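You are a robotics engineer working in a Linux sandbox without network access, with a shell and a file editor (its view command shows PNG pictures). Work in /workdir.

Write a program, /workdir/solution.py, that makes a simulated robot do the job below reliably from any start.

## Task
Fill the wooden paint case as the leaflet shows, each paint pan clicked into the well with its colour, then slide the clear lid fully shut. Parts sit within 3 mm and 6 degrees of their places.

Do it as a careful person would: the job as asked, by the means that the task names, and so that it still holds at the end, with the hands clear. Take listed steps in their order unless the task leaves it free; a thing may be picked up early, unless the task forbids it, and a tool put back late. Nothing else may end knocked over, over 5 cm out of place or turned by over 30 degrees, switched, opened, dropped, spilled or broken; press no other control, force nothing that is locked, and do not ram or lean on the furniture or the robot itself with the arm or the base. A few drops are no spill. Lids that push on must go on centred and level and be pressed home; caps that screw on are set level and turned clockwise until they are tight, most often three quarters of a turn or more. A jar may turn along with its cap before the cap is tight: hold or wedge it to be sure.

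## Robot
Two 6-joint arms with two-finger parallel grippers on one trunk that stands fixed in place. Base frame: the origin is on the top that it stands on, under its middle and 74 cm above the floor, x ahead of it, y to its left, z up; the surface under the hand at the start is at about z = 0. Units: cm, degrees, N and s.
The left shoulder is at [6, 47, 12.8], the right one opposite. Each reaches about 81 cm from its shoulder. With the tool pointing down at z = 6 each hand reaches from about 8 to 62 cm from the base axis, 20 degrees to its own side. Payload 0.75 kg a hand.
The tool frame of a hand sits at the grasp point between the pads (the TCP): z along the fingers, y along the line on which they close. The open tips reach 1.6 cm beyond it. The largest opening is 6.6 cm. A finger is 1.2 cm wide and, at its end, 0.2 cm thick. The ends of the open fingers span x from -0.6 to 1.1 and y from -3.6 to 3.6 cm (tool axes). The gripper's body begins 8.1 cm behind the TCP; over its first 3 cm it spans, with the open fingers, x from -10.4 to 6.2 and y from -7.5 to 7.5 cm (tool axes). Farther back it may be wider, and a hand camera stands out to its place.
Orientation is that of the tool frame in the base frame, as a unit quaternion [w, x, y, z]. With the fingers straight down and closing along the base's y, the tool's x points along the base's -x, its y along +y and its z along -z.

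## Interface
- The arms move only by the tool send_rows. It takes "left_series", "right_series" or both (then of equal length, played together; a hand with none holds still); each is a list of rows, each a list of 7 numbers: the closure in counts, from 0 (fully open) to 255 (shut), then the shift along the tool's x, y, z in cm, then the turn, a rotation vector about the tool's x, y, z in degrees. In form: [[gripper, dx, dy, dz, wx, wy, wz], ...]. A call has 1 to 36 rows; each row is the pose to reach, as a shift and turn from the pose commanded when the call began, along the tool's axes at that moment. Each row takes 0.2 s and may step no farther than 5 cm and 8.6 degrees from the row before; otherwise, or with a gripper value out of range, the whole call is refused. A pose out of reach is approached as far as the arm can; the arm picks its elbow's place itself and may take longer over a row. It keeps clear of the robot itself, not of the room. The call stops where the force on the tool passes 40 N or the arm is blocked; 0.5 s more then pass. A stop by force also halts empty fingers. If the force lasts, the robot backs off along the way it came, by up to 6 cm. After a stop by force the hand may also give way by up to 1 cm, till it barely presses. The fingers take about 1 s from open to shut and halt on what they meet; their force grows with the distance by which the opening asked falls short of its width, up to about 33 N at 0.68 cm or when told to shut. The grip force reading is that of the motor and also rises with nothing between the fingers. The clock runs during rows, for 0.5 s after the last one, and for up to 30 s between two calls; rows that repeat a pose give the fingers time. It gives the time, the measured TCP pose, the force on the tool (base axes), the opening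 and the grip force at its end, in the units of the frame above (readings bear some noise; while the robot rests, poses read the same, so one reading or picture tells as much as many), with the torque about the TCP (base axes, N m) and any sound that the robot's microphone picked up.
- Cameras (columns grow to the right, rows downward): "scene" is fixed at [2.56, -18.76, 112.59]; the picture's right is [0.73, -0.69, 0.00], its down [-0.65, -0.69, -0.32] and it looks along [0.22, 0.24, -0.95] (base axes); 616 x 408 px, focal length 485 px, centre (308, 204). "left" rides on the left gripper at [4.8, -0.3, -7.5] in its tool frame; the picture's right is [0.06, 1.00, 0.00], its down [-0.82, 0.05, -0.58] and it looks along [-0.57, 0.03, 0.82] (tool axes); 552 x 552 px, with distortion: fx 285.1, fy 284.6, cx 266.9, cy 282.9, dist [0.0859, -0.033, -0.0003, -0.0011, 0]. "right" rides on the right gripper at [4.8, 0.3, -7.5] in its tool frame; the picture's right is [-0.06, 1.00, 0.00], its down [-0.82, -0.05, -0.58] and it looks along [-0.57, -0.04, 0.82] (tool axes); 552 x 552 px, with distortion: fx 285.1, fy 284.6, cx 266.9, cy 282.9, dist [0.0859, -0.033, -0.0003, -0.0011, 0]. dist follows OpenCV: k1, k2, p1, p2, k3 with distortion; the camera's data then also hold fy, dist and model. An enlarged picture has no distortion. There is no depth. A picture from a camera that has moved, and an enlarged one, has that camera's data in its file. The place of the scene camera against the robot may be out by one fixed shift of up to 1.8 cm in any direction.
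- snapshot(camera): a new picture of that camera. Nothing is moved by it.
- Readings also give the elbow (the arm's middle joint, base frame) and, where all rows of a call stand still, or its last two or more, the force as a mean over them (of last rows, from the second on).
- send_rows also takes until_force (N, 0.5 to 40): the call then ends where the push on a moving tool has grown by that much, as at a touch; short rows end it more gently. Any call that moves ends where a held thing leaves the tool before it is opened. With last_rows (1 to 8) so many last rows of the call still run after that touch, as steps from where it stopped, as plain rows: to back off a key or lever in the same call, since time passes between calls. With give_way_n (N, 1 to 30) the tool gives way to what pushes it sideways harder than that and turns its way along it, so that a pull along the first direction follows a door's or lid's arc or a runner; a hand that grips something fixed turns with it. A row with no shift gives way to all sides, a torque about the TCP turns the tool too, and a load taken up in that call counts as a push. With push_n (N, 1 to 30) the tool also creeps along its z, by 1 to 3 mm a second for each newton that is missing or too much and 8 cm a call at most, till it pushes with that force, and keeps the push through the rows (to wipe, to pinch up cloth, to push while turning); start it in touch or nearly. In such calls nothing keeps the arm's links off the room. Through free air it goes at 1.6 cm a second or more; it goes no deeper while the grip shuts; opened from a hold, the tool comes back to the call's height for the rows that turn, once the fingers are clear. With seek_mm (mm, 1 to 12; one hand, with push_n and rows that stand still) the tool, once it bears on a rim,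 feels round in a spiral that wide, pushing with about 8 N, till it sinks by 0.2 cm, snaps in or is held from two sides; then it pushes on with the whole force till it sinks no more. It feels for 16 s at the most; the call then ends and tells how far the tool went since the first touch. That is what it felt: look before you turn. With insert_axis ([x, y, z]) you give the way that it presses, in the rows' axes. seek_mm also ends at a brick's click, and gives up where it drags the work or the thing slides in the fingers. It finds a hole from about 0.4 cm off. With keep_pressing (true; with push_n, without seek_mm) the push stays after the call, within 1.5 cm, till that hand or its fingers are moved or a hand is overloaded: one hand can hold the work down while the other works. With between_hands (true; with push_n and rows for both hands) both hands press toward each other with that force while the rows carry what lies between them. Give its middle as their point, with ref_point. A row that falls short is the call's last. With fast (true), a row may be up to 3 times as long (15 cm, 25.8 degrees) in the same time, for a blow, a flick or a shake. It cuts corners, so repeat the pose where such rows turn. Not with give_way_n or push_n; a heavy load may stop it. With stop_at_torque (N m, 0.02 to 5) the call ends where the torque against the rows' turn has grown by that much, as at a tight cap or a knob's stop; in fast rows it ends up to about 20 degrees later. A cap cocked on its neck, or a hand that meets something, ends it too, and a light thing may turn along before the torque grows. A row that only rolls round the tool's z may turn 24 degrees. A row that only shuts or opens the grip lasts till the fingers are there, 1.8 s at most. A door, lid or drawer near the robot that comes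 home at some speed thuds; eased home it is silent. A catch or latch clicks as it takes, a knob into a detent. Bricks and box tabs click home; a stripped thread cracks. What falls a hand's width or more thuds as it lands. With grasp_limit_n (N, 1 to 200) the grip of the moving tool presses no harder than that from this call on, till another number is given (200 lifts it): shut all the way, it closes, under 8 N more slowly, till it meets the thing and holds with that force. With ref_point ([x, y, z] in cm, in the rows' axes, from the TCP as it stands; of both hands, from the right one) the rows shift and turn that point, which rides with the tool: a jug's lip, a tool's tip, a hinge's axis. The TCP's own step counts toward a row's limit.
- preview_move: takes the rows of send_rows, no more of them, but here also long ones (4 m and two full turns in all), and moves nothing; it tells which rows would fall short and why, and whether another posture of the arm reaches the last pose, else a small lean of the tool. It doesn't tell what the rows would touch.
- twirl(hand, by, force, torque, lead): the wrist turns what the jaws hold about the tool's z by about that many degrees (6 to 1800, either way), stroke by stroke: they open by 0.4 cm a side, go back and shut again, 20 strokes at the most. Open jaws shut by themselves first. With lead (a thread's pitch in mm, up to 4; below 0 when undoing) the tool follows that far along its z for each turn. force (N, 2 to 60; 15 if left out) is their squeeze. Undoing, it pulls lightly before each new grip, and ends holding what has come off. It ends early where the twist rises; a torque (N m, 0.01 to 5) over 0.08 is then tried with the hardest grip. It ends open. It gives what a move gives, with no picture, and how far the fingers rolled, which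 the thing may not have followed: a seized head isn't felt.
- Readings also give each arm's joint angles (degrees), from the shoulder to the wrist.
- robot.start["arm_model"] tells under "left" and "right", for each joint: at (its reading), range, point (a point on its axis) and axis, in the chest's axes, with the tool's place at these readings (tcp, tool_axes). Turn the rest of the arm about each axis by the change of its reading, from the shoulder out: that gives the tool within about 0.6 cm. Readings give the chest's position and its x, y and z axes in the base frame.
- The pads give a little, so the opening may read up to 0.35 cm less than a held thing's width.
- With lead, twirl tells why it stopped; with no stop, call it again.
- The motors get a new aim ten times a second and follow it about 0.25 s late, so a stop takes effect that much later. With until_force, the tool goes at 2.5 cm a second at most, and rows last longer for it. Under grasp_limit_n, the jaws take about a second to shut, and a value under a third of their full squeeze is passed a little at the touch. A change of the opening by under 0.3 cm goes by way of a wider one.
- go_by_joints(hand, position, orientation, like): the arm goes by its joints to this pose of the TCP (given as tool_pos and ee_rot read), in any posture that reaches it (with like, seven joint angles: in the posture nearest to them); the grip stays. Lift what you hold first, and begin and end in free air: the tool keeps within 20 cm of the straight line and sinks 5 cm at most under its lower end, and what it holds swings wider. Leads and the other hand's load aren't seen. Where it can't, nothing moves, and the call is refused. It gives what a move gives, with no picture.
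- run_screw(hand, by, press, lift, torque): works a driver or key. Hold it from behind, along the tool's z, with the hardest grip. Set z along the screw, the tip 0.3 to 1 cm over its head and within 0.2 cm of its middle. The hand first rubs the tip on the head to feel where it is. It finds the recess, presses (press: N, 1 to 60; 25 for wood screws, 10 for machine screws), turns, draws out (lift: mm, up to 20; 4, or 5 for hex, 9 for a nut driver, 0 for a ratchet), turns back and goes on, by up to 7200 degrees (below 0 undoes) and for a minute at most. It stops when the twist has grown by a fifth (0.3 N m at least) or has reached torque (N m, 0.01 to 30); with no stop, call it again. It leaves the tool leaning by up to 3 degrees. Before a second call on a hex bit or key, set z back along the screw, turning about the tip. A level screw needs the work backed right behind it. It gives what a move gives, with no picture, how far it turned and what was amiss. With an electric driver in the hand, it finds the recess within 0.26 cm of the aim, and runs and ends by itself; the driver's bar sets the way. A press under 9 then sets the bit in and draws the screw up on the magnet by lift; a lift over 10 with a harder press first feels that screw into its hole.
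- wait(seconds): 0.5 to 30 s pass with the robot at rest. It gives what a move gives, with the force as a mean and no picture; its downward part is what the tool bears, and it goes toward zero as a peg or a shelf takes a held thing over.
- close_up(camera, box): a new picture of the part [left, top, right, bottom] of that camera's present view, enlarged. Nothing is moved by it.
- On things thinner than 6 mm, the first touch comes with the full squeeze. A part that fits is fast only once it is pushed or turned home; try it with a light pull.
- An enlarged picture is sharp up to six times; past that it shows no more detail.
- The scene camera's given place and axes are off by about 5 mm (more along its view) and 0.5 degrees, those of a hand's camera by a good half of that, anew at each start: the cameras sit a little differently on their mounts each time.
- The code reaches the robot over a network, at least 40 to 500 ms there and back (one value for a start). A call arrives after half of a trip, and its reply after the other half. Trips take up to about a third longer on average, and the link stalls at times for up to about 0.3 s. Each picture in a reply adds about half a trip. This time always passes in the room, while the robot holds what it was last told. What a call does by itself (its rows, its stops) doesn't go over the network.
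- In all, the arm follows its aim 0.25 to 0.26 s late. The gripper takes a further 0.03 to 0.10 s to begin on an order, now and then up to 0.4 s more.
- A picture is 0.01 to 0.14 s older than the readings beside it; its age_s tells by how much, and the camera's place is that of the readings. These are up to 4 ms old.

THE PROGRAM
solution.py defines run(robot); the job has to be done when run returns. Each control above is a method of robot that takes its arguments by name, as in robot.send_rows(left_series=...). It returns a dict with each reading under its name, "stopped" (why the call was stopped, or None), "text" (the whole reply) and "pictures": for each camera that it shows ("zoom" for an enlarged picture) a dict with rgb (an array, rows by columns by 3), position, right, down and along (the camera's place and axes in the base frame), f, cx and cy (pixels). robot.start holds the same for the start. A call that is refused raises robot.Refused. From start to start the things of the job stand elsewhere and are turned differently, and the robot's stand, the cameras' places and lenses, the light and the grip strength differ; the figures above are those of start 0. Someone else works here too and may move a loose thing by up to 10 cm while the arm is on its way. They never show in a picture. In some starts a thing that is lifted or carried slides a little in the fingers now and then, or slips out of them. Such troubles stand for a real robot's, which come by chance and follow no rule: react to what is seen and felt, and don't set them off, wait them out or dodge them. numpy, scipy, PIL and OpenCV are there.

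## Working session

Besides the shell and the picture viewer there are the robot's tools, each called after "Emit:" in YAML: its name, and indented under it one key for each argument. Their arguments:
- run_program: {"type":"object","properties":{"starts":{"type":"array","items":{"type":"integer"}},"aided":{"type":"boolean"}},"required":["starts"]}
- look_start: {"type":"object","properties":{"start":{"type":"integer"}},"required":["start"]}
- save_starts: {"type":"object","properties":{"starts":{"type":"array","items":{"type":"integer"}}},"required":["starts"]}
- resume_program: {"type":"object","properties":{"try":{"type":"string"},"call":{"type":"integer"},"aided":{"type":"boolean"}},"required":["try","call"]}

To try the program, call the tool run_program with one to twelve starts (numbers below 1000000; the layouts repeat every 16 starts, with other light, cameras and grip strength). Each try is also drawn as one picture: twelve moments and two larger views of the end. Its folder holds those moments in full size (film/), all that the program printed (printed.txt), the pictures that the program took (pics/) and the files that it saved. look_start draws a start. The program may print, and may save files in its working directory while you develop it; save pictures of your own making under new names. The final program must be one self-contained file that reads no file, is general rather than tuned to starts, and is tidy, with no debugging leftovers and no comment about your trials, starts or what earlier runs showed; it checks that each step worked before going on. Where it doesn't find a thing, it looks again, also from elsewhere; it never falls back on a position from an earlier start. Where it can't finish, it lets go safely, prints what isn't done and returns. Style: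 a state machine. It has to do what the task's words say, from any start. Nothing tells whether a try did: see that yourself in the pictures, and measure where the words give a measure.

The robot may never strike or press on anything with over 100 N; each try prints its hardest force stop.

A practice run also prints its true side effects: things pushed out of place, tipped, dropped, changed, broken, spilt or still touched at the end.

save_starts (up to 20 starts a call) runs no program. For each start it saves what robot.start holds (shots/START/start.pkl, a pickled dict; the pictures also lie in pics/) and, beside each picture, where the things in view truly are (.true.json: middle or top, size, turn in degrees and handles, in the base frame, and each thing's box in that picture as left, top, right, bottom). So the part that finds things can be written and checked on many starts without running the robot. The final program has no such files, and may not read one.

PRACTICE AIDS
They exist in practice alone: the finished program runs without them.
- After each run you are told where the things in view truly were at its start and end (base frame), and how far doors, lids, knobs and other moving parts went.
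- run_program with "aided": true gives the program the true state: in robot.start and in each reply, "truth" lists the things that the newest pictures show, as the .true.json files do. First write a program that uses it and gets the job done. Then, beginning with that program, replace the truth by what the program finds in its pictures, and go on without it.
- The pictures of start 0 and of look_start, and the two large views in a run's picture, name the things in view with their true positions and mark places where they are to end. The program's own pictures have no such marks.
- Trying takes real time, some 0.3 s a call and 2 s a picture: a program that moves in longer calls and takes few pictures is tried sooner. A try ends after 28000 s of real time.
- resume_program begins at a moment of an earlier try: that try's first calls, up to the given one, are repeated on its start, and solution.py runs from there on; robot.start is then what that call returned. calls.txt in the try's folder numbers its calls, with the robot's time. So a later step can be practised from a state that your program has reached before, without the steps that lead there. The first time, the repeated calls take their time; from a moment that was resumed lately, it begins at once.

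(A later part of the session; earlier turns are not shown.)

```bash
cd /workdir; cat src/60_job.py
```

```text
# ---------------------------------------------------------------------------------------------
# The job
# ---------------------------------------------------------------------------------------------

# Where the hands look from: distance and bearing (toward the middle) from the shoulder, height,
# pitch and roll.
OVERVIEW = [(40, 50, 30, 8, 0), (40, 18, 30, 5, 0), (22, 25, 25, 0, 0), (22, 75, 25, 0, 0), (36, 82, 28, 0, 0)]
FURTHER_VIEWS = [(r, bearing, z, pitch, roll) for r, z, pitch, roll in
                 ((34, 22, 0, 90), (46, 20, 12, 0), (34, 22, 0, -90), (24, 16, -10, 0))
                 for bearing in (95, 65, 35, 5) if r < 40 or bearing < 90]
# Views of the case for the calibration: distance short of it, height, pitch and roll.
CASE_VIEWS = [(0, 13, 0, -140), (0, 13, 0, -65), (2, 11, 25, 0), (0, 11, 0, 0), (0, 13, 0, 70),
              (0, 15, 0, 140), (8, 19, 0, 0)]
IN_HAND = [0.3, 0.3, 0.2, 3, 3, 3]
# Where a part is aimed, from the middle of its place, each time that it has stopped on the rim.
ASIDES = [(0, 0), (0, 0), (0.1, 0), (-0.1, 0), (0, 0.1), (0, -0.1), (0, 0)]
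MOST_TROUBLES, MOST_DETOURS, MOST_STEPS = 8, 6, 500


class Job:
    """The state machine.  Each state is a method that gives the next state."""

    def __init__(self, robot):
        self.robot = robot
        self.arms = [Arm(robot, side) for side in ("left", "right")]
        self.scene = Scene(self.arms)
        self.views = []
        self.troubles, self.detours = Counter(), Counter()
        self.touched, self.unpressed, self.unchecked = set(), set(), set()
        self.name = "case"    # what is being worked on
        self.arm = None       # the working arm
        self.plan = None
        self.hold = None      # pose of the held part in the tool frame
        self.seat = None      # the pose in the case that the part is being brought to
        self.goal = None      # the same in the base frame

    def run(self, state):
        for step in itertools.count():
            log('STATE', state.__name__, self.name); checkpoint(self, state.__name__)  #dev
            try:
                state = state()
            except (Trouble, self.robot.Refused) as trouble:
                print(f"Trouble: {trouble}.")
                self.troubles[self.name] += 1
                if isinstance(trouble, Missing):
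                    self.scene.loose.pop(self.name, None)
                state = self.recover if self.troubles[self.name] <= MOST_TROUBLES else self.give_up
            if state is None:
                return
            if step == MOST_STEPS:
                state = self.give_up

    # Moving and looking

    def travel(self, arm, goal, without=()):
        """Go to a pose by a clear way, with the part in hand if there is one."""
        hand, hold = hand_points(arm.width), self.hold if arm is self.arm else None
        if hold is not None:
            hand = np.r_[hand, load_points(SHAPES[self.name].solids, hold)]
        path = self.scene.route(arm, goal, hand, self.scene.obstacles(arm, without), hold)
        if not arm.follow(path, 3.4 if hold is None else 2.4):
            raise Trouble(f"the {arm.side} arm was stopped on its way")

    def withdraw(self, arm):
        """Let go, take the fingers straight up and only then open them wide."""
        if arm.closure == 255:
            arm.grip(min(arm.width + 0.7, WIDEST))
        arm.lift(8 - apply(arm.tool, TIPS)[:, 2].min())
        if arm.closure:
            arm.grip(WIDEST)

    def use(self, arm):
        """Make this the working arm, with the other one out of its way."""
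        if self.arm not in (None, arm):
            self.park(self.arm)
        self.arm = arm

    def park(self, arm):
        self.travel(arm, tool_down(arm.shoulder * (1, 1, 0) + (22, 0, 24)))

    def look_from(self, arm, radius, bearing, height, pitch, roll):
        """A view from a place given by distance and bearing from the shoulder, if the arm gets there."""
        heading = -arm.sign * bearing
        place = arm.shoulder * (1, 1, 0) + turn(z=heading) @ (radius, 0, height)
        self.use(arm)
        try:
            self.travel(arm, tool_down(place, heading, pitch) @ flat(0, 0, roll))
        except Trouble:
            log('no view', arm.side, radius, bearing, height, pitch, roll)  #dev
            return None
        return arm.look()

    def views_of(self, place, arms):
        """Views of a place, first from near by and then of the whole table."""
        arms = sorted(arms, key=lambda arm: norm(place - arm.shoulder) - 12 * (arm is self.arm))
        for arm in arms:
            distance, bearing = norm((place - arm.shoulder)[:2]), -arm.sign * arm.heading(place)
            for height, roll in ((17, 0), (13, 90), (13, -90)) if distance < 70 else ():
                radius = np.clip(distance - 2, 20, 55)
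                yield self.look_from(arm, radius, bearing, height, max(0, 1.6 * (radius - 47)), roll)
        for places in (OVERVIEW, FURTHER_VIEWS):
            for arm in arms:
                for place in places:
                    yield self.look_from(arm, *place)

    def held_solids(self, view):
        solids = [] if self.hold is None else SHAPES[self.name].solids
        return [solid.at(view.tool @ self.hold) for solid in solids]

    def see_case(self, view):
        """The case as this view shows it, or None.  Keeps the scene up to date."""
        fit = spot_case(view, self.scene.filled, self.scene.case, covers=self.held_solids(view))
        log('case', fit and (untwist(inv(self.scene.case) @ fit.pose), round(fit.score, 2), fit.count))  #dev
        if fit:
            self.scene.case = levelled(fit.pose)
        return fit and fit.pose

    def aim_at_seat(self, view):
        """Set the goal from this view of the case.  Tells whether the case is where it was."""
        expected, case = self.scene.case, self.see_case(view)
        if case is not None:
            self.goal = case @ self.seat
        return case is not None and shifted(case, expected) < 1.0

    def see_held(self, view):
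        """Measure how the part sits in the fingers, where it may have slid or swung."""
        if not self.holds_something():
            raise Trouble(f"the {self.name} has slipped out of the fingers")
        pads, fits = view.tool @ pose(PAD), []
        for swing in (0, 12, -12, 24, -24):
            guess = pads @ pose(R=turn(y=swing)) @ pose(-PAD) @ self.hold
            fits.append(view.fit(SHAPES[self.name].edges, guess, IN_HAND, 12, frame=pads))
            if fits[-1].score > 0.75:
                break
        fit = max(fits, key=lambda fit: fit.score)
        log('held', untwist(inv(pads) @ fit.pose @ inv(self.hold) @ pose(PAD)), round(fit.score, 2), fit.count, len(fits))  #dev
        if fit.score < 0.55:
            raise Trouble(f"the {self.name} is not in the fingers as it was")
        self.hold = inv(view.tool) @ fit.pose

    def holds_something(self):
        return self.arm.closure == 255 and self.arm.width > 0.1

    # Getting to know the arms and the table

    def wake(self):
        for arm in self.arms:
            arm.sync()
            arm.grip(WIDEST)
        for arm in self.arms:
            self.park(arm)
            arm.balance = white_balance(self.robot.snapshot(camera=arm.side)["pictures"][arm.side]["rgb"])
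        return self.find_case

    def find_case(self):
        for place in OVERVIEW + FURTHER_VIEWS:
            for arm in self.arms:
                view = self.look_from(arm, *place)
                fit = view and spot_case(view, (), loose=True)
                if fit:
                    self.scene.case = levelled(fit.pose)
                    return self.calibrate
        raise Trouble("the case is not to be seen")

    def calibrate(self):
        sightings, self.views = [], []
        for arm in sorted(self.arms, key=lambda arm: arm is not self.arm):
            out = self.scene.case[:3, 3] - arm.shoulder
            distance, bearing = norm(out[:2]), -arm.sign * arm.heading(self.scene.case[:3, 3])
            views = []
            for short, height, pitch, roll in CASE_VIEWS:
                radius = min(distance - short, 60)
                lean = max(pitch, 1.6 * (radius - 50) + height - 12, 2 * (distance - radius - 10))
                views.append(self.look_from(arm, radius, bearing, height, min(lean, 35), roll))
            views += [self.look_from(arm, *place) for place in OVERVIEW]
            for view in filter(None, views):
                fit = spot_case(view, (), loose=True)
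                if fit:
                    sightings.append(sighting(view, fit, view.q, [0.015] * 3 + [0.08] * 3))
                self.views.append(view)
            for view in self.views[-2:]:
                sightings += finger_sighting(view)
        case, agreed = calibrate(self.arms, sightings, self.scene.case)
        for arm in self.arms:
            votes = [vote for vote, seen in zip(agreed, sightings) if seen.arm is arm]
            if sum(votes) < max(6, 0.75 * len(votes)):
                raise Trouble("the views of the case do not agree")
        self.scene.case = case
        log('case', untwist(self.scene.case), *(arm.cal for arm in self.arms))  #dev
        return self.survey

    def survey(self):
        scene = self.scene
        for view in self.views:
            view.place()
        leaflet = spot_leaflet(self.views)
        if leaflet is not None:
            scene.fixtures.append(LEAFLET.at(leaflet))
        carton = spot_carton(self.views, scene.covers())
        if carton is not None:
            scene.fixtures.append(CARTON.at(carton).grown(0.7))
        log('leaflet', leaflet is not None and untwist(leaflet), 'carton', carton is not None and untwist(carton))  #dev
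        high = [view for view in self.views if view.eye[2] > 25]
        for name in PARTS:
            fits = []
            for fit in filter(None, (spot(view, name, scene.covers()) for view in high)):
                fits.append(fit)
                if fit.count > 150 and fit.score > 0.93:
                    break
            if fits:
                scene.loose[name] = levelled(max(fits, key=lambda fit: fit.count * fit.score ** 4).pose)
            log(name, len(fits), fits and untwist(scene.loose[name])[[0, 1, 5]])  #dev
        self.views = []
        return self.choose

    # Fetching a part

    def choose(self):
        scene = self.scene
        for arm in self.arms:
            if arm.has_heard("pop"):
                self.unpressed = scene.filled & set(WELLS)
            arm.heard.clear()
        if self.unpressed and "lid" not in scene.filled:
            self.name = min(self.unpressed)
            return self.revisit
        if self.unchecked:
            return self.inspect
        todo = [name for name in PARTS if name not in scene.filled]
        if not todo:
            return self.finish
        self.name = next((shape for shape in POSTURES[todo[0]] if shape in scene.loose), todo[0])
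        return self.approach if self.name in scene.loose else self.search

    def search(self):
        """Look for a part.  One that the fingers have touched may have fallen over."""
        scene, name = self.scene, self.name
        for view in filter(None, self.views_of(self.arm.tool[:3, 3], self.arms)):
            case = self.see_case(view)
            shape, place = locate(view, POSTURES[name] if name in self.touched else [name], scene)
            if shape is None:
                continue
            log('found', shape, untwist(place)); tr(self, name, False)  #dev
            if (shape == name and case is not None and apart(place, case @ PARTS[name].seat) < 0.3
                    and seated(view, case, name)):
                self.put_in()
            else:
                scene.loose[shape] = place
            return self.choose
        raise Trouble(f"the {name} is not to be seen")

    def approach(self):
        name = self.name
        self.plan = plan = self.scene.next_move(name, self.detours[name] < MOST_DETOURS)
        if plan is None:
            raise Missing(f"no hand can take the {name} to its place")
        log('plan', plan.thing, plan.arm.side, round(plan.cost, 2), untwist(plan.source @ inv(plan.hold))[:3], 'pitch', plan.pitch, 'width', plan.width, plan.opening, 'spot', plan.spot is not None and untwist(plan.spot))  #dev
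        self.detours[name] += plan.spot is not None
        self.hover()
        return self.take_case if plan.thing == "case" else self.grasp

    def hover(self):
        """Bring the opened fingers over what the plan has them take."""
        plan = self.plan
        self.use(plan.arm)
        plan.arm.closure = closure_for(plan.opening)
        self.travel(plan.arm, raised(plan.source @ inv(plan.hold), HOVER))

    def close_on(self, goal, what):
        """Come down to the goal and shut the fingers."""
        arm, width = self.arm, self.plan.width
        arm.glide(raised(goal, 2.0), 1.5)
        arm.settle(raised(goal, 2.0), PAD, (0.2, 0.2, 0.6, 2, 2, 2))
        arm.glide(raised(goal, 0.5), 0.7)
        if arm.lower(goal, PAD) > 0.35:
            raise Trouble(f"the fingers do not get down round the {what}")
        arm.grip(0)
        log('grasped', arm.miss(goal, PAD), arm.width)  #dev
        if not width - 0.45 < arm.width < width + 0.3 or not self.holds_something():
            raise Missing(f"the fingers did not close on the {what}")

    def grasp(self):
        arm, name, plan = self.arm, self.name, self.plan
        askew = plan.source[2, 3] > 0
        covers = [] if name == "lid" else case_solids(self.scene.case)
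        fit = arm.look().fit(SHAPES[name].edges, plan.source, ASKEW if askew else LEVEL, 14, covers)
        log('part', untwist(inv(plan.source) @ fit.pose), round(fit.score, 2), fit.count)  #dev
        if fit.score < (0.45 if name in TURNS else 0.6):
            raise Missing(f"the {name} is no longer where it was seen")
        source = righted(name, fit.pose) if askew else levelled(fit.pose)
        goal = source @ inv(plan.hold)
        self.touched.add(name)
        self.close_on(goal, name)
        self.hold = inv(arm.tool) @ source
        self.hold[1, 3] = plan.hold[1, 3]
        del self.scene.loose[name]
        if self.in_grooves():
            return self.shut_lid
        if not arm.lift(max(1.5, CASE_TOP + 1 - source[2, 3])):
            raise Trouble(f"the {name} was not lifted")
        if plan.thing != name:
            self.name, self.hold = plan.thing, self.hold @ TURNS[name][1]
        if plan.spot is not None:
            return self.set_down
        return self.carry_lid if name == "lid" else self.carry

    def bring_over(self, target, height):
        """Carry the held part to above the target, turned as suits the arm.  Gives that turn of it."""
        arm, scene = self.arm, self.scene
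        places = [target @ spin for spin in spins_of(self.name)]
        cost, place = scene.best_stance(arm, self.hold, places, self.plan.width + 0.5,
                                        scene.obstacles(arm, [self.name]))
        if cost == math.inf:
            raise Trouble(f"the {self.name} cannot be put in its place as it is held")
        self.travel(arm, raised(place @ inv(self.hold), height))
        return inv(target) @ place

    def release(self):
        self.hold = None
        self.arm.grip(self.plan.width + 0.7, self.arm.aim)

    def set_down(self):
        arm = self.arm
        place = self.plan.spot @ self.bring_over(self.plan.spot, HOVER)
        with suppress(Trouble):
            self.see_held(arm.look())
        goal = place @ inv(self.hold)
        arm.glide(raised(goal, 0.8), 1.0)
        arm.lower(raised(goal, -0.15), self.hold[:3, 3], 3.0)
        self.scene.loose[self.name] = levelled(arm.tool @ self.hold)
        self.release()
        self.withdraw(arm)
        tr(self, self.name)  #dev
        return self.choose

    # Moving the case, where it does not suit a part as it stands

    def take_case(self):
        scene, plan = self.scene, self.plan
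        if self.see_case(self.arm.look()) is None or shifted(scene.case, plan.source) > 1.5:
            return self.regain_case
        self.close_on(scene.case @ inv(plan.hold), "wall of the case")
        return self.drag_case

    def drag_case(self):
        arm, plan = self.arm, self.plan
        path = [arm.joints(T) for T in tow_path(plan.source, plan.spot, plan.hold)[1:]]
        if not arm.follow(path, 0.6):
            raise Trouble("the case does not slide")
        self.scene.case = plan.spot
        tr(self, 'lid')  #dev
        self.release()
        self.withdraw(arm)
        return self.regain_case

    def regain_case(self):
        arms = self.arms if self.hold is None else [self.arm]
        for view in filter(None, self.views_of(self.scene.case[:3, 3], arms)):
            if self.see_case(view) is not None:
                return self.choose if self.hold is None else self.carry_lid if self.name == "lid" else self.carry
        raise Trouble("the case is not to be seen")

    # Putting a part in the case

    def carry(self):
        seat = PARTS[self.name].seat
        self.seat = seat @ self.bring_over(self.scene.case @ seat, 4.3)
        view = self.arm.look()
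        self.see_held(view)
        return self.insert if self.aim_at_seat(view) else self.regain_case

    def insert(self):
        """Lower the part into its place.  Where it stops on the rim, lift it and try a little aside."""
        arm, name = self.arm, self.name
        for attempt, aside in enumerate(ASIDES):
            arm.glide(raised(self.goal @ inv(self.hold), 1.4), 1.2)
            view, expected = arm.look(), self.goal
            self.see_held(view)
            self.aim_at_seat(view)
            if apart(self.goal, expected) > 1:
                raise Trouble("the case has moved")
            goal, point = self.goal @ flat(*aside) @ inv(self.hold), self.hold[:3, 3]
            goal = raised(goal, max(0, TRAY_TOP - apply(self.seat @ inv(self.hold), TIPS)[:, 2].min()))
            arm.settle(raised(goal, 1.2), point, (0.25, 0.25, 0.35, 1.5, 1.5, 1.5))
            arm.lower(raised(goal, 0.9), point)
            arm.plunge(raised(goal, TRAY_TOP - WELL_FLOOR), point, 0.3)
            left = arm.lower(goal, point)
            log('left', attempt, left, arm.miss(goal, point))  #dev
            if left < (0.3 if name in WELLS else min(0.18 + 0.02 * attempt, 0.3)) and self.holds_something():
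                self.release()
                self.put_in()
                return self.press if name in WELLS else self.check
        raise Trouble(f"the {name} does not go down into its place")

    def put_in(self):
        """Note that the part is in its place, and what is still to be done about that."""
        self.scene.filled.add(self.name)
        self.unchecked.add(self.name)
        self.unpressed |= {self.name} & set(WELLS)

    def revisit(self):
        """Go back to a pan that may not be clicked in."""
        scene = self.scene
        self.plan = scene.plan(self.name, scene.case @ PARTS[self.name].seat)
        if self.plan is None:
            raise Trouble(f"no hand can press the {self.name} home")
        self.seat = inv(scene.case) @ self.plan.source
        self.hover()
        return self.press if self.aim_at_seat(self.arm.look()) else self.regain_case

    def press(self):
        """Push a pan home with the fingertips, harder and harder till it has clicked."""
        arm = self.arm
        goal = self.goal @ inv(self.plan.hold)
        goal = raised(goal, self.goal[2, 3] + PAINT_LEVEL - apply(goal, (0.35, 0, FINGERTIP))[2])
        arm.glide(raised(goal, 1.2), 1.2)
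        arm.grip(0.4)
        arm.glide(raised(goal, 0.2), 0.5)
        for force in (6, 10, 15, 20):
            arm.drive([arm.bear((0, 0, -force), PAD)] * 2)
            log('pressed', arm.miss(goal, PAD), arm.load(), arm.heard)  #dev
            if force >= 10 and arm.has_heard("snap"):
                break
        arm.glide(raised(goal, 1.0), 1.0)
        self.unpressed.discard(self.name)
        return self.check

    def check(self):
        """A look at the part from where the hand is.  Before the lid goes on, all are checked anew."""
        self.withdraw(self.arm)
        view = self.arm.look()
        case = self.see_case(view)
        tr(self, self.name)  #dev
        if case is not None and seated(view, case, self.name):
            self.unchecked.discard(self.name)
        if len(self.scene.filled) == len(PARTS) - 1:
            self.unchecked = set(self.scene.filled)
        return self.choose

    def inspect(self):
        """Look at the whole case from above, with the other hand too if a part seems astray."""
        scene, seen = self.scene, False
        points = apply(scene.case, corners((-10, -3, 3, 10), (-7, 0, 7), (TRAY_TOP,)))
        for arm in (self.arm, self.helper):
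            self.use(arm)
            goal = scene.viewpoint(arm, points)
            if goal is None:
                continue
            self.travel(arm, goal)
            view = arm.look()
            case = self.see_case(view)
            if case is not None:
                seen = True
                self.unchecked = {name for name in self.unchecked if not seated(view, case, name)}
            if not self.unchecked:
                return self.choose
        if not seen:
            return self.regain_case
        astray = [name for name in PARTS if name in self.unchecked]
        scene.filled -= self.unchecked
        self.unchecked, self.name = set(), astray[0]
        raise Missing(f"the {self.name} does not sit in its place")

    # The lid

    @property
    def helper(self):
        return next(arm for arm in self.arms if arm is not self.arm)

    def in_grooves(self):
        """Whether the hand has the lid, with its nose under the lips of the case."""
        if self.name != "lid" or self.hold is None:
            return False
        nose = apply(inv(self.scene.case) @ self.arm.tool @ self.hold, LID_NOSE)
        return nose[0] < LIPS_END and abs(nose[1]) < 1 and abs(nose[2] - GROOVE_FLOOR) < 0.5

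    def watch(self):
        """Have the other hand look at the case and the lid.  Gives the lid's nose in the case's frame."""
        arm, view = self.arm, self.helper.look()
        covers = [HAND_BLOCK.at(arm.tool)]
        case = spot_case(view, self.scene.filled, self.scene.case, covers=covers)
        lid = view.fit(lid_edges, arm.tool @ self.hold, [0.5, 0.5, 0.4, 1.5, 2.5, 1.5], 14, covers)
        log('watch case', case and (untwist(inv(self.scene.case) @ case.pose), round(case.score, 2), case.count), 'lid', untwist(inv(arm.tool @ self.hold) @ lid.pose), round(lid.score, 2), lid.count)  #dev
        if case is None or lid.score < 0.55 or not self.holds_something():
            raise Trouble("the case and the lid are not seen where they should be")
        self.scene.case = levelled(case.pose)
        against = inv(case.pose) @ lid.pose
        self.hold = inv(arm.tool) @ self.scene.case @ against
        log('   nose', apply(against, LID_NOSE), 'knob', apply(against, (10, 0, 0)), rotvec(against[:3, :3])); tr(self, 'lid')  #dev
        return apply(against, LID_NOSE)

    def lid_goal(self, depth, nose=0.0, tail=0.0):
        """The tool pose at which the lid is that far in, with its nose and tail that much too high."""
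        slope = math.degrees((nose - tail) / 21)
        lid = LID_ENTRY @ pose(LID_NOSE + (-depth, 0, nose), turn(y=slope)) @ pose(-LID_NOSE)
        return self.scene.case @ lid @ inv(self.hold)

    def carry_lid(self):
        arm, helper, scene = self.arm, self.helper, self.scene
        self.see_held(arm.look())
        if scene.run_in_cost(arm, self.hold) == math.inf:
            raise Trouble("the lid cannot be slid in as it is held")
        self.travel(arm, self.lid_goal(-1.5, 2.2, 2.2))
        self.see_held(arm.look())
        mouth = apply(scene.case, corners((4, 9, 14, 19), (-8, 0, 8), (GROOVE_FLOOR,)))
        keep_off = [solid.grown(2.0) for solid in arm.solids(arm.joints(self.lid_goal(7.5)))]
        goal = scene.viewpoint(helper, mouth, keep_off)
        if goal is None:
            raise Trouble("the other hand cannot see the open end of the case")
        self.travel(helper, goal)
        return self.lay_lid

    def lay_lid(self):
        """Lay the lid's nose on the ledge in front of the grooves."""
        arm, expected = self.arm, self.scene.case
        self.watch()
        if shifted(self.scene.case, expected) > 1.5:
            self.park(self.helper)
            return self.carry_lid
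        arm.glide(self.lid_goal(0, 0.9, 1.2), 1.0)
        for _ in range(3):
            self.watch()
            goal, nose = self.lid_goal(0, 0.8, 1.1), apply(self.hold, LID_NOSE)
            if norm(arm.miss(goal, nose)[:2]) < 0.2:
                break
            arm.settle(goal, nose, (0.12, 0.12, 0.25, 1.0, 1.0, 0.7))
        for sink, gap in ((0.2, 0.12), (0.45, 0.12), (0.7, 0.25)):
            arm.glide(self.lid_goal(0, -sink, 0.3), 0.4)
            x, y, z = self.watch()
            if x < 11.4 and abs(y) < 0.35 and z < GROOVE_FLOOR + gap:
                return self.enter_lid
        raise Trouble("the lid's nose does not lie on the ledge")

    def enter_lid(self):
        for depth, sink in ((3.0, 0.1), (7.5, 0.0)):
            self.arm.glide(self.lid_goal(depth, -sink, sink), 0.5)
            if self.watch()[0] > LIPS_END + 3.3 - depth or not self.in_grooves():
                raise Trouble("the lid does not run in its grooves")
        return self.shut_lid

    def shut_lid(self):
        """Push the lid home with the fingers loose round its knob, so that it cannot jam."""
        arm = self.arm
        arm.grip(2.3)
        self.park(self.helper)
        near, home, back = (self.lid_goal(depth, 0.3, 0.3) for depth in (19.5, 22.5, 21.5))
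        if (inv(self.scene.case) @ arm.tool @ self.hold)[0, 3] > 3:
            arm.glide(near, 1.0)
        arm.glide(home, 0.3)
        tr(self, 'lid')  #dev
        arm.glide(back, 0.5)
        self.hold = None
        self.put_in()
        self.withdraw(arm)
        return self.choose

    # Troubles and endings

    def recover(self):
        """Get clear; then try again with the part as it is held, or begin afresh with it."""
        for arm in self.arms:
            arm.sync()
        if self.name == "case":
            return self.wake
        arm, scene = self.arm, self.scene
        if self.plan is not None:
            scene.failures[self.plan.thing, self.plan.arm.side, self.plan.pitch] += 1
        if self.hold is None or not self.holds_something():
            self.hold = self.plan = None
            self.withdraw(arm)
            return self.choose
        if self.in_grooves():
            arm.glide(self.lid_goal(-0.3, 0.1, 0.2), 0.6)
        arm.lift(max(0.5, CASE_TOP + 1.5 - (arm.tool @ self.hold)[2, 3]), 1.0)
        self.park(self.helper)
        if self.troubles[self.name] % 2 and self.plan.spot is None:
            return self.regain_case if self.name == "lid" else self.carry
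        return self.put_aside

    def put_aside(self):
        scene, name = self.scene, self.name
        for spot in scene.free_spots(name, self.arm.tool @ self.hold):
            if scene.placing_cost(name, self.arm, self.hold, self.plan.width, spot) < 2:
                self.plan = self.plan._replace(spot=spot)
                return self.set_down
        raise Trouble(f"there is no free spot for the {name}")

    def give_up(self):
        with suppress(Trouble, self.robot.Refused):
            if self.hold is not None and self.holds_something() and not self.in_grooves():
                self.put_aside()()
        return self.finish if self.hold is None else self.lay_down

    def lay_down(self):
        """Take what is still in the hand straight down till it rests on something."""
        arm = self.arm
        with suppress(Trouble, self.robot.Refused):
            for _ in range(int((arm.tool @ self.hold)[2, 3] / 0.6) + 1):
                if not (self.holds_something() and arm.glide(raised(arm.tool, -0.6), 0.5)) or arm.load() > 5:
                    break
        return self.finish

    def finish(self):
        self.hold = None
        for arm in self.arms:
            with suppress(Trouble, self.robot.Refused):
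                self.withdraw(arm)
                self.park(arm)
        todo = [name for name in PARTS if name not in self.scene.filled - self.unpressed - self.unchecked]
        print("Not in place: " + ", ".join(todo) + "." if todo else "The case is filled and its lid is shut.")
        return None


def run(robot):
    job = Job(robot)
    job.run(job.wake)
```

```bash
cd /workdir; cat src/00_base.py src/10_arm.py
```

```text
"""Fill the paint case as its leaflet shows and slide the lid shut.

Both arms first calibrate themselves by looking at the case, whose shape is known.  Every part is
then located, in the hand and in the case, by fitting its edges to the pictures of a hand camera.
Units are cm, degrees, N and s; a pose is a 4 x 4 matrix.
"""
import copy
import itertools
import math
from collections import Counter, namedtuple
from contextlib import suppress
from functools import lru_cache

import cv2
import numpy as np
from scipy.optimize import least_squares
from scipy.spatial import ConvexHull
from scipy.spatial.transform import Rotation


class Trouble(Exception):
    """A step did not work; the state machine decides how to go on."""


class Missing(Trouble):
    """A part is not where it was taken to be."""


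# ---------------------------------------------------------------------------------------------
# Poses and solids
# ---------------------------------------------------------------------------------------------

inv = np.linalg.inv
norm = np.linalg.norm
UP = np.array([0.0, 0.0, 1.0])


def turn(x=0.0, y=0.0, z=0.0):
    """Rotation matrix of a rotation vector."""
    return cv2.Rodrigues(np.radians([x, y, z]))[0]


def rotvec(R):
    return np.degrees(Rotation.from_matrix(R).as_rotvec())


def pose(p=(0, 0, 0), R=None):
    T = np.eye(4)
    T[:3, 3] = p
    if R is not None:
        T[:3, :3] = R
    return T


def flat(x, y, yaw=0.0, z=0.0):
    """Pose of something that lies level."""
    return pose((x, y, z), turn(z=yaw))


def blend(A, B, share):
    return A @ twist(untwist(inv(A) @ B) * share)


def twist(v):
    """Pose from a shift and a rotation vector."""
    return pose(v[:3], turn(*v[3:]))


def untwist(T):
    return np.r_[T[:3, 3], rotvec(T[:3, :3])]


def raised(T, dz):
    return pose((0, 0, dz)) @ T


def apply(T, points):
    return np.asarray(points, float) @ T[:3, :3].T + T[:3, 3]


def yaw_of(T):
    return math.degrees(math.atan2(T[1, 0], T[0, 0]))


def tilt_of(T):
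    return math.degrees(math.acos(np.clip(T[2, 2], -1, 1)))


def levelled(T, z=0.0):
    return flat(T[0, 3], T[1, 3], yaw_of(T), z)


def wrap(angle, period=360.0):
    return (angle + period / 2) % period - period / 2


def apart(A, B):
    """Horizontal distance between two poses."""
    return norm(A[:2, 3] - B[:2, 3])


def shifted(A, B):
    """How far a point 10 cm from the origin can be apart between two level poses."""
    return apart(A, B) + 10 * math.radians(abs(wrap(yaw_of(A) - yaw_of(B))))


def tool_down(p, yaw=0.0, pitch=0.0):
    """Tool pose with the fingers down, leaning by pitch toward the heading yaw."""
    return pose(p, turn(z=yaw) @ turn(y=-pitch) @ np.diag([-1.0, 1.0, -1.0]))


def corners(xs, ys, zs):
    return np.array(list(itertools.product(xs, ys, zs)), float)


def ring(radius, z, n=32, centre=(0.0, 0.0)):
    a = np.arange(n) * 2 * np.pi / n
    return np.c_[centre[0] + radius * np.cos(a), centre[1] + radius * np.sin(a), np.full(n, z)]


class Solid:
    """A convex body, kept as its faces' planes."""

    def __init__(self, points, planes=None):
        self.points = np.asarray(points, float)
        if planes is None:
            planes = np.unique(ConvexHull(self.points).equations.round(6), axis=0)
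        self.planes = planes

    def at(self, T):
        return Solid(apply(T, self.points), self.planes @ inv(T))

    def grown(self, margin):
        return Solid(self.points, self.planes - (0, 0, 0, margin))

    def distance(self, points):
        """Distance of the points from the body (a lower bound; negative inside)."""
        return (points @ self.planes[:, :3].T + self.planes[:, 3]).max(axis=-1)

    def hides(self, points, eye, margin):
        """Which points the body, grown by margin, hides from the eye."""
        start = points @ self.planes[:, :3].T + self.planes[:, 3] - margin
        end = self.planes[:, :3] @ eye + self.planes[:, 3] - margin
        cross = start / (start - end + 1e-12)
        enter = np.where(start > 0, cross, 0).max(axis=1)
        leave = np.where(end > 0, cross, 1).min(axis=1)
        return ~((start > 0) & (end > 0)).any(axis=1) & (enter < leave)


def box(xs, ys, zs):
    return Solid(corners(xs, ys, zs))


def post(radius, bottom, top):
    return Solid(np.r_[ring(radius, bottom, 12), ring(radius, top, 12)])


# ---------------------------------------------------------------------------------------------
# Arms
# ---------------------------------------------------------------------------------------------

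UPPER_ARM, FOREARM, HAND, ELBOW_KINK = 30.594, 30.0, 19.97, 11.31
LINK_TO_TOOL = np.array([[0.0, 0.0, 1.0], [0.0, 1.0, 0.0], [-1.0, 0.0, 0.0]])
JOINT_MIN = np.array([-165, -98, 33, -110, 15, -165])
JOINT_MAX = np.array([165, 64, 173, 110, 120, 165])
WIDEST = 6.6
FINGERTIP = 1.6
TIPS = corners((-0.15, 0.9), (0,), (FINGERTIP,))
STIFFNESS = np.array([75.0, 460.0, 395.0, 18.0, 65.0, 18.0])  # N cm for each degree of lag

# Calibration: joint offsets, camera on its mount, shift of the base, sag under the arm's weight.
CAL_SIGMA = np.r_[[0.8] * 3, [3.0] * 3, [0.3] * 3, [0.3] * 3, 0.6, 0.3, 0.3, [0.3] * 3]


def closure_for(width):
    return int(round(255 * np.clip(1 - width / WIDEST, 0, 1)))


def finger_solids(width):
    """The two fingers in the tool frame: a wedge and a knuckle each."""
    solids = []
    for s in (1, -1):
        y = s * width / 2
        wedge = np.r_[corners((-0.15, 0.9), (y, y + s * 0.2), (FINGERTIP,)),
                      corners((-1.3, 2.9), (y, y + s * 2.2), (-5.0,))]
        solids += [Solid(wedge), box((-3.5, 3.55), (y, y + s * 2.3), (-8.1, -5.3))]
    return solids


def hand_points(width):
    """Points on the skin of the hand, in the tool frame."""
    points = []
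    for h in (0, 0.5, 1, 1.6, 2.3, 3.2, 4.5, 6.6, 8.5):
        ys = np.array([width / 2, width / 2 + min(0.2 + 0.3 * h, 2.3)])
        points.append(corners((-0.6 - 0.2 * h, 0.2, 0.9 + 0.33 * h), np.r_[ys, -ys], (FINGERTIP - h,)))
    points.append(corners(np.linspace(-4, 6.2, 4), np.linspace(-7.5, 7.5, 6), (-8.1, -11.1)))
    points.append(corners((-7, -10.4), (-4, 0, 4), (-8.1, -11.1)))
    points.append(corners((-13.5, -9, -4, 4), (-4, 0, 4), (-11.5, -15, -19)))
    return np.concatenate(points)


HAND_BLOCK = Solid(hand_points(WIDEST))


class Arm:
    """One arm: its calibrated kinematics, its hand camera and moves that allow for friction."""

    def __init__(self, robot, side):
        self.robot, self.side = robot, side
        self.sign = 1 if side == "left" else -1
        self.shoulder = np.add(robot.start["chest position"],
                               robot.start["arm_model"][side]["point"][1])
        self.cal = np.zeros(len(CAL_SIGMA))
        self.balance = np.ones(3)
        self.closure = 0
        self.heard = []
        self.read(robot.start)
        self.mount = inv(self.nominal(self.q)) @ camera_pose(robot.start["pictures"][side])
        self.aim = self.q.copy()
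        self.last_view = View(self, robot.start["pictures"][side])

    # Kinematics.  Joint vectors are in terms of the readings; poses are true ones.

    def links(self, q):
        waist = turn(z=q[0])
        elbow = self.shoulder + waist @ turn(y=q[1] + ELBOW_KINK)[:, 2] * UPPER_ARM
        forearm = waist @ turn(y=q[1] + q[2] - 90)
        wrist = elbow + forearm[:, 0] * FOREARM
        R = forearm @ turn(x=q[3]) @ turn(y=q[4]) @ turn(x=q[5]) @ LINK_TO_TOOL
        return elbow, wrist, pose(wrist + HAND * R[:, 2], R)

    def nominal(self, q):
        return self.links(q)[2]

    def nominal_joints(self, T):
        """The joints for a pose as it is read; the arm is stretched if the pose lies too far."""
        w = T[:3, 3] - HAND * T[:3, 2] - self.shoulder
        r, d = math.hypot(w[0], w[1]), np.clip(norm(w), 3, UPPER_ARM + FOREARM - 1e-6)
        waist = math.degrees(math.atan2(w[1], w[0]))
        inner = math.acos((UPPER_ARM ** 2 + FOREARM ** 2 - d * d) / (2 * UPPER_ARM * FOREARM))
        rise = math.acos((UPPER_ARM ** 2 + d * d - FOREARM ** 2) / (2 * UPPER_ARM * d))
        elbow = 180 + ELBOW_KINK - math.degrees(inner)
        shoulder = 90 - ELBOW_KINK - math.degrees(math.atan2(w[2], r) + rise)
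        M = (turn(z=waist) @ turn(y=shoulder + elbow - 90)).T @ T[:3, :3] @ LINK_TO_TOOL.T
        wrist = math.atan2(M[1, 0], -M[2, 0]), math.acos(np.clip(M[0, 0], -1, 1)), \
            math.atan2(M[0, 1], M[0, 2])
        return np.r_[waist, shoulder, elbow, np.degrees(wrist)]

    @staticmethod
    def levers(q):
        """How much of the arm's weight bears on shoulder, elbow and wrist (0 to 1)."""
        wrist = math.cos(math.radians(q[1] + q[2] + q[4] - 90))
        elbow = 0.8 * math.cos(math.radians(q[1] + q[2] - 90)) + 0.2 * wrist
        shoulder = 0.55 * math.sin(math.radians(q[1] + ELBOW_KINK)) + 0.45 * elbow
        return np.array([shoulder, elbow, wrist])

    def offsets(self, q, cal):
        offsets = cal[:6].copy()
        offsets[[1, 2, 4]] += cal[15:18] * self.levers(q)
        return offsets

    def forward(self, q, cal=None):
        cal = self.cal if cal is None else cal
        return pose(cal[12:15]) @ self.nominal(q + self.offsets(q, cal))

    def camera(self, q, cal=None):
        cal = self.cal if cal is None else cal
        return self.forward(q, cal) @ self.mount @ twist(cal[6:12])

    def joints(self, T):
        """Joints that put the tool at T, or None if they lie farther out of their range than now."""
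        q = self.nominal_joints(pose(-self.cal[12:15]) @ T)
        q = q - self.offsets(q - self.cal[:6], self.cal)
        low, high = np.minimum(JOINT_MIN, self.q - 0.1), np.maximum(JOINT_MAX, self.q + 0.1)
        return q if np.all((q >= low) & (q <= high)) else None

    @property
    def tool(self):
        return self.forward(self.q)

    def heading(self, p):
        """Direction of a point as seen from the shoulder."""
        return math.degrees(math.atan2(p[1] - self.shoulder[1], p[0] - self.shoulder[0]))

    def skin(self, q, hand):
        """Points on the hand and the forearm."""
        elbow, wrist, T = self.links(q + self.cal[:6])
        forearm = np.linspace(wrist, elbow, 6)[:, None] + corners((-3, 3), (-3, 3), (-3,))
        return np.r_[apply(T, hand), forearm.reshape(-1, 3)] + self.cal[12:15]

    def solids(self, q):
        """The hand and the forearm as bodies."""
        elbow, wrist, _ = self.links(q + self.cal[:6])
        forearm = np.array([wrist, elbow])[:, None] + corners(*[(-3, 3)] * 3) + self.cal[12:15]
        return [HAND_BLOCK.at(self.forward(q)), Solid(forearm.reshape(-1, 3))]

    # Motion

    def read(self, reply):
        w, x, y, z = reply[self.side + "_ee_rot"]
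        T = pose(reply[self.side + "_tool_pos"], Rotation.from_quat([x, y, z, w]).as_matrix())
        self.q = self.nominal_joints(T)
        self.width = reply[self.side + "_width"]

    def sync(self):
        """Command the present pose outright, so that the commanded pose is known."""
        T = self.nominal(self.rest())
        x, y, z, w = Rotation.from_matrix(T[:3, :3]).as_quat().tolist()
        try:
            self.read(self.robot.go_by_joints(hand=self.side, position=T[:3, 3].tolist(),
                                              orientation=[w, x, y, z]))
            self.aim = self.nominal_joints(T)
        except self.robot.Refused:
            self.aim = self.q.copy()

    def drag(self, q, way):
        """How far the aim has to lead the joints for them to move the given way (+1, 0, -1)."""
        load = max(self.levers(q)[0], 0.1)
        sag = np.array([0, 1.4 * load + 0.07, 0.4, 0, 0.05, 0])
        friction = np.array([0.08, 0.35 + 0.55 * load, 0.35, 0.12, 0.1, 0.15])
        return way * friction - sag

    def send(self, aims, closure=None):
        """Send one row for each aim, then one for a new closure.  Tells whether all of them ran."""
        back = inv(self.nominal(self.aim))
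        rows = [[self.closure, *untwist(back @ self.nominal(a)).tolist()] for a in aims]
        if closure is not None:
            self.closure = closure
            rows.append([closure, *rows[-1][1:]])
        reply = self.robot.send_rows(**{self.side + "_series": rows})
        self.read(reply)
        self.heard += [line for line in reply["text"].splitlines() if line.startswith("heard")]
        if reply["stopped"] or "out of reach" in reply["text"]:
            self.aim = self.q.copy()
            return False
        self.aim = np.array(aims[-1])
        return True

    def drive(self, aims):
        """Send any number of aims, in as many calls as the rows' limits need."""
        chain, last = [], self.aim
        for aim in aims:
            step = untwist(inv(self.nominal(last)) @ self.nominal(aim))
            n = math.ceil(max(norm(step[:3]) / 4.5, norm(step[3:]) / 7.5, 0.01))
            chain += list(np.linspace(last, aim, n + 1)[1:])
            last = aim
        while chain:
            back = inv(self.nominal(self.aim))
            n = 1
            while n < min(36, len(chain)) and norm(untwist(back @ self.nominal(chain[n]))[3:]) < 140:
                n += 1
            if not self.send(chain[:n]):
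                return False
            chain = chain[n:]
        return True

    def follow(self, path, speed=3.2):
        """Move along a path of joint vectors, at speed cm a row."""
        path = np.array([self.q, *path])
        poses = [self.nominal(q) for q in path]
        steps = [untwist(inv(a) @ b) for a, b in zip(poses, poses[1:])]
        clock = np.cumsum([0] + [max(norm(s[:3]) / speed, norm(s[3:]) / min(2.2 * speed, 6.5), 1e-6)
                                 for s in steps])
        rows = math.ceil(clock[-1]) + 1
        ticks = np.cumsum([0.5] + [1.0] * (rows - 2) + [0.5])
        way, last, aims = np.zeros(6), self.q, []
        for t in ticks / ticks[-1] * clock[-1]:
            q = np.array([np.interp(t, clock, column) for column in path.T])
            way = np.where(np.abs(q - last) > 0.02, np.sign(q - last), way)
            aims.append(q + self.drag(q, way))
            last = q
        return self.drive(aims)

    def line(self, start, end):
        """Joint path for a straight move between two poses, or None if it is out of reach."""
        step = untwist(inv(start) @ end)
        n = math.ceil(max(norm(step[:3]), norm(step[3:]) / 4, 1))
        path = [self.joints(start @ twist(step * k / n)) for k in range(1, n + 1)]
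        if any(q is None for q in path) or np.abs(np.diff(path, axis=0)).max(initial=0) > 45:
            return None
        return path

    def glide(self, goal, speed=2.0):
        """Move straight to the goal."""
        path = self.line(self.tool, goal) or [self.joints(goal)]
        if path[-1] is None or np.abs(path[0] - self.q).max() > 45:
            raise Trouble(f"the {self.side} hand cannot reach where it has to go")
        return self.follow(path, speed)

    def lift(self, by, speed=1.5):
        """Go straight up by that much, or as far as the arm reaches."""
        paths = (self.line(self.tool, raised(self.tool, dz)) for dz in np.arange(by, 0, -0.5))
        path = next(filter(None, paths), None)
        return path is None or self.follow(path, speed)

    def rest(self):
        """The aim at which no joint creeps."""
        return self.q + self.drag(self.q, 0)

    def slopes(self, point):
        """How a point that rides with the tool shifts, and the tool turns, for a degree of each joint."""
        T = self.tool
        moved = [self.forward(self.q + d) for d in 0.1 * np.eye(6)]
        return np.array([np.r_[apply(M, point) - apply(T, point), rotvec(M[:3, :3] @ T[:3, :3].T)]
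                         for M in moved]).T / 0.1

    def miss(self, goal, point):
        """How far such a point, and the tool's turn, are from where they would be at the goal."""
        T = self.tool
        return np.r_[apply(T, point) - apply(goal, point), rotvec(T[:3, :3] @ goal[:3, :3].T)]

    def led(self, change):
        """The aim at which the joints make a small change and the others stay."""
        way = np.sign(change)
        lead = way * np.maximum(way * (self.aim - self.q), way * self.drag(self.q, 0.7 * way))
        return np.where(np.abs(change) > 0.02, self.q + change + lead, self.rest())

    def settle(self, goal, point, tolerance, tries=6, from_above=False):
        """Bring a point that rides with the tool to where it is when the tool is at goal.

        tolerance holds the shifts and turns allowed, in base axes.  The large joints stick and
        slip, so the wrist does as much as it can.  With from_above the point is only lined up,
        so that the shoulder alone will bring it down on its goal.
        """
        for _ in range(tries):
            error, slopes = self.miss(goal, point), self.slopes(point)
            if from_above:
                fall = slopes[:, 1] / slopes[2, 1]
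                error, slopes = error - fall * error[2], slopes - np.outer(fall, slopes[2])
                log('   line', error, round(self.miss(goal, point)[2], 2))  #dev
            error, slopes = error / tolerance, slopes / np.array(tolerance)[:, None]
            if np.abs(error).max() < 1:
                break
            for joints in ([4], [3], [5], [3, 4], [3, 4, 5], [1, 3, 4, 5], [0, 1, 3, 4, 5], list(range(6))):
                change = np.zeros(6)
                change[joints] = np.linalg.lstsq(slopes[:, joints], -error, rcond=1e-3)[0]
                if np.abs(error + slopes @ change).max() < 0.7:
                    break
            if not self.drive([self.led(change)]):
                break

    def load(self):
        """The downward force that the shoulder's lag stands for."""
        lag = (self.aim - self.q - self.drag(self.q, 1))[1]
        return lag * STIFFNESS[1] / norm(self.tool[:2, 3] - self.shoulder[:2])

    def plunge(self, goal, point, beyond):
        """Line the point up over the goal, and take it through there in one move of the shoulder."""
        self.settle(goal, point, (0.05, 0.05, 1, 2, 2, 0.6), 8, from_above=True)
        change, aim = np.zeros(6), self.aim.copy()
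        change[1] = -(self.miss(goal, point)[2] + beyond) / self.slopes(point)[2, 1]
        aim[1] = self.led(change)[1]
        self.drive([aim])

    def lower(self, goal, point, force=6.0):
        """Go down to the goal in small steps by the shoulder, while the wrist steers the point.

        Ends early where the tool bears on something.  Gives the height that is left.
        """
        weights, joints = 1 / np.array([0.05, 0.05, 0.05, 2.0, 2.0, 0.7]), [0, 1, 3, 4, 5]
        for _ in range(12):
            error = self.miss(goal, point)
            log('   lower', error, round(self.load(), 1))  #dev
            if error[2] < 0.1 or self.load() > force:
                break
            error[2] = min(error[2], 0.3)
            change = np.zeros(6)
            slopes = self.slopes(point)[:, joints] * weights[:, None]
            change[joints] = np.linalg.lstsq(slopes, -error * weights, rcond=1e-3)[0]
            if not self.drive([self.led(change)]):
                break
        return self.miss(goal, point)[2]

    def bear(self, force, point):
        """The aim at which a point that touches something pushes on it with the force (base axes)."""
        torque = np.degrees(self.slopes(point)[:3].T @ force)
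        lag = torque / STIFFNESS
        return self.q + lag + self.drag(self.q, np.clip(lag / 0.3, -1, 1) * (1, 1, 0, 0, 0, 0))

    def grip(self, width, aim=None):
        """Open or shut the fingers to a width."""
        self.send([self.rest() if aim is None else aim], closure_for(width))

    def has_heard(self, sound):
        return any(sound in line for line in self.heard)

    def look(self):
        picture = self.robot.snapshot(camera=self.side)["pictures"][self.side]
        self.last_view = View(self, picture)
        return self.last_view
```

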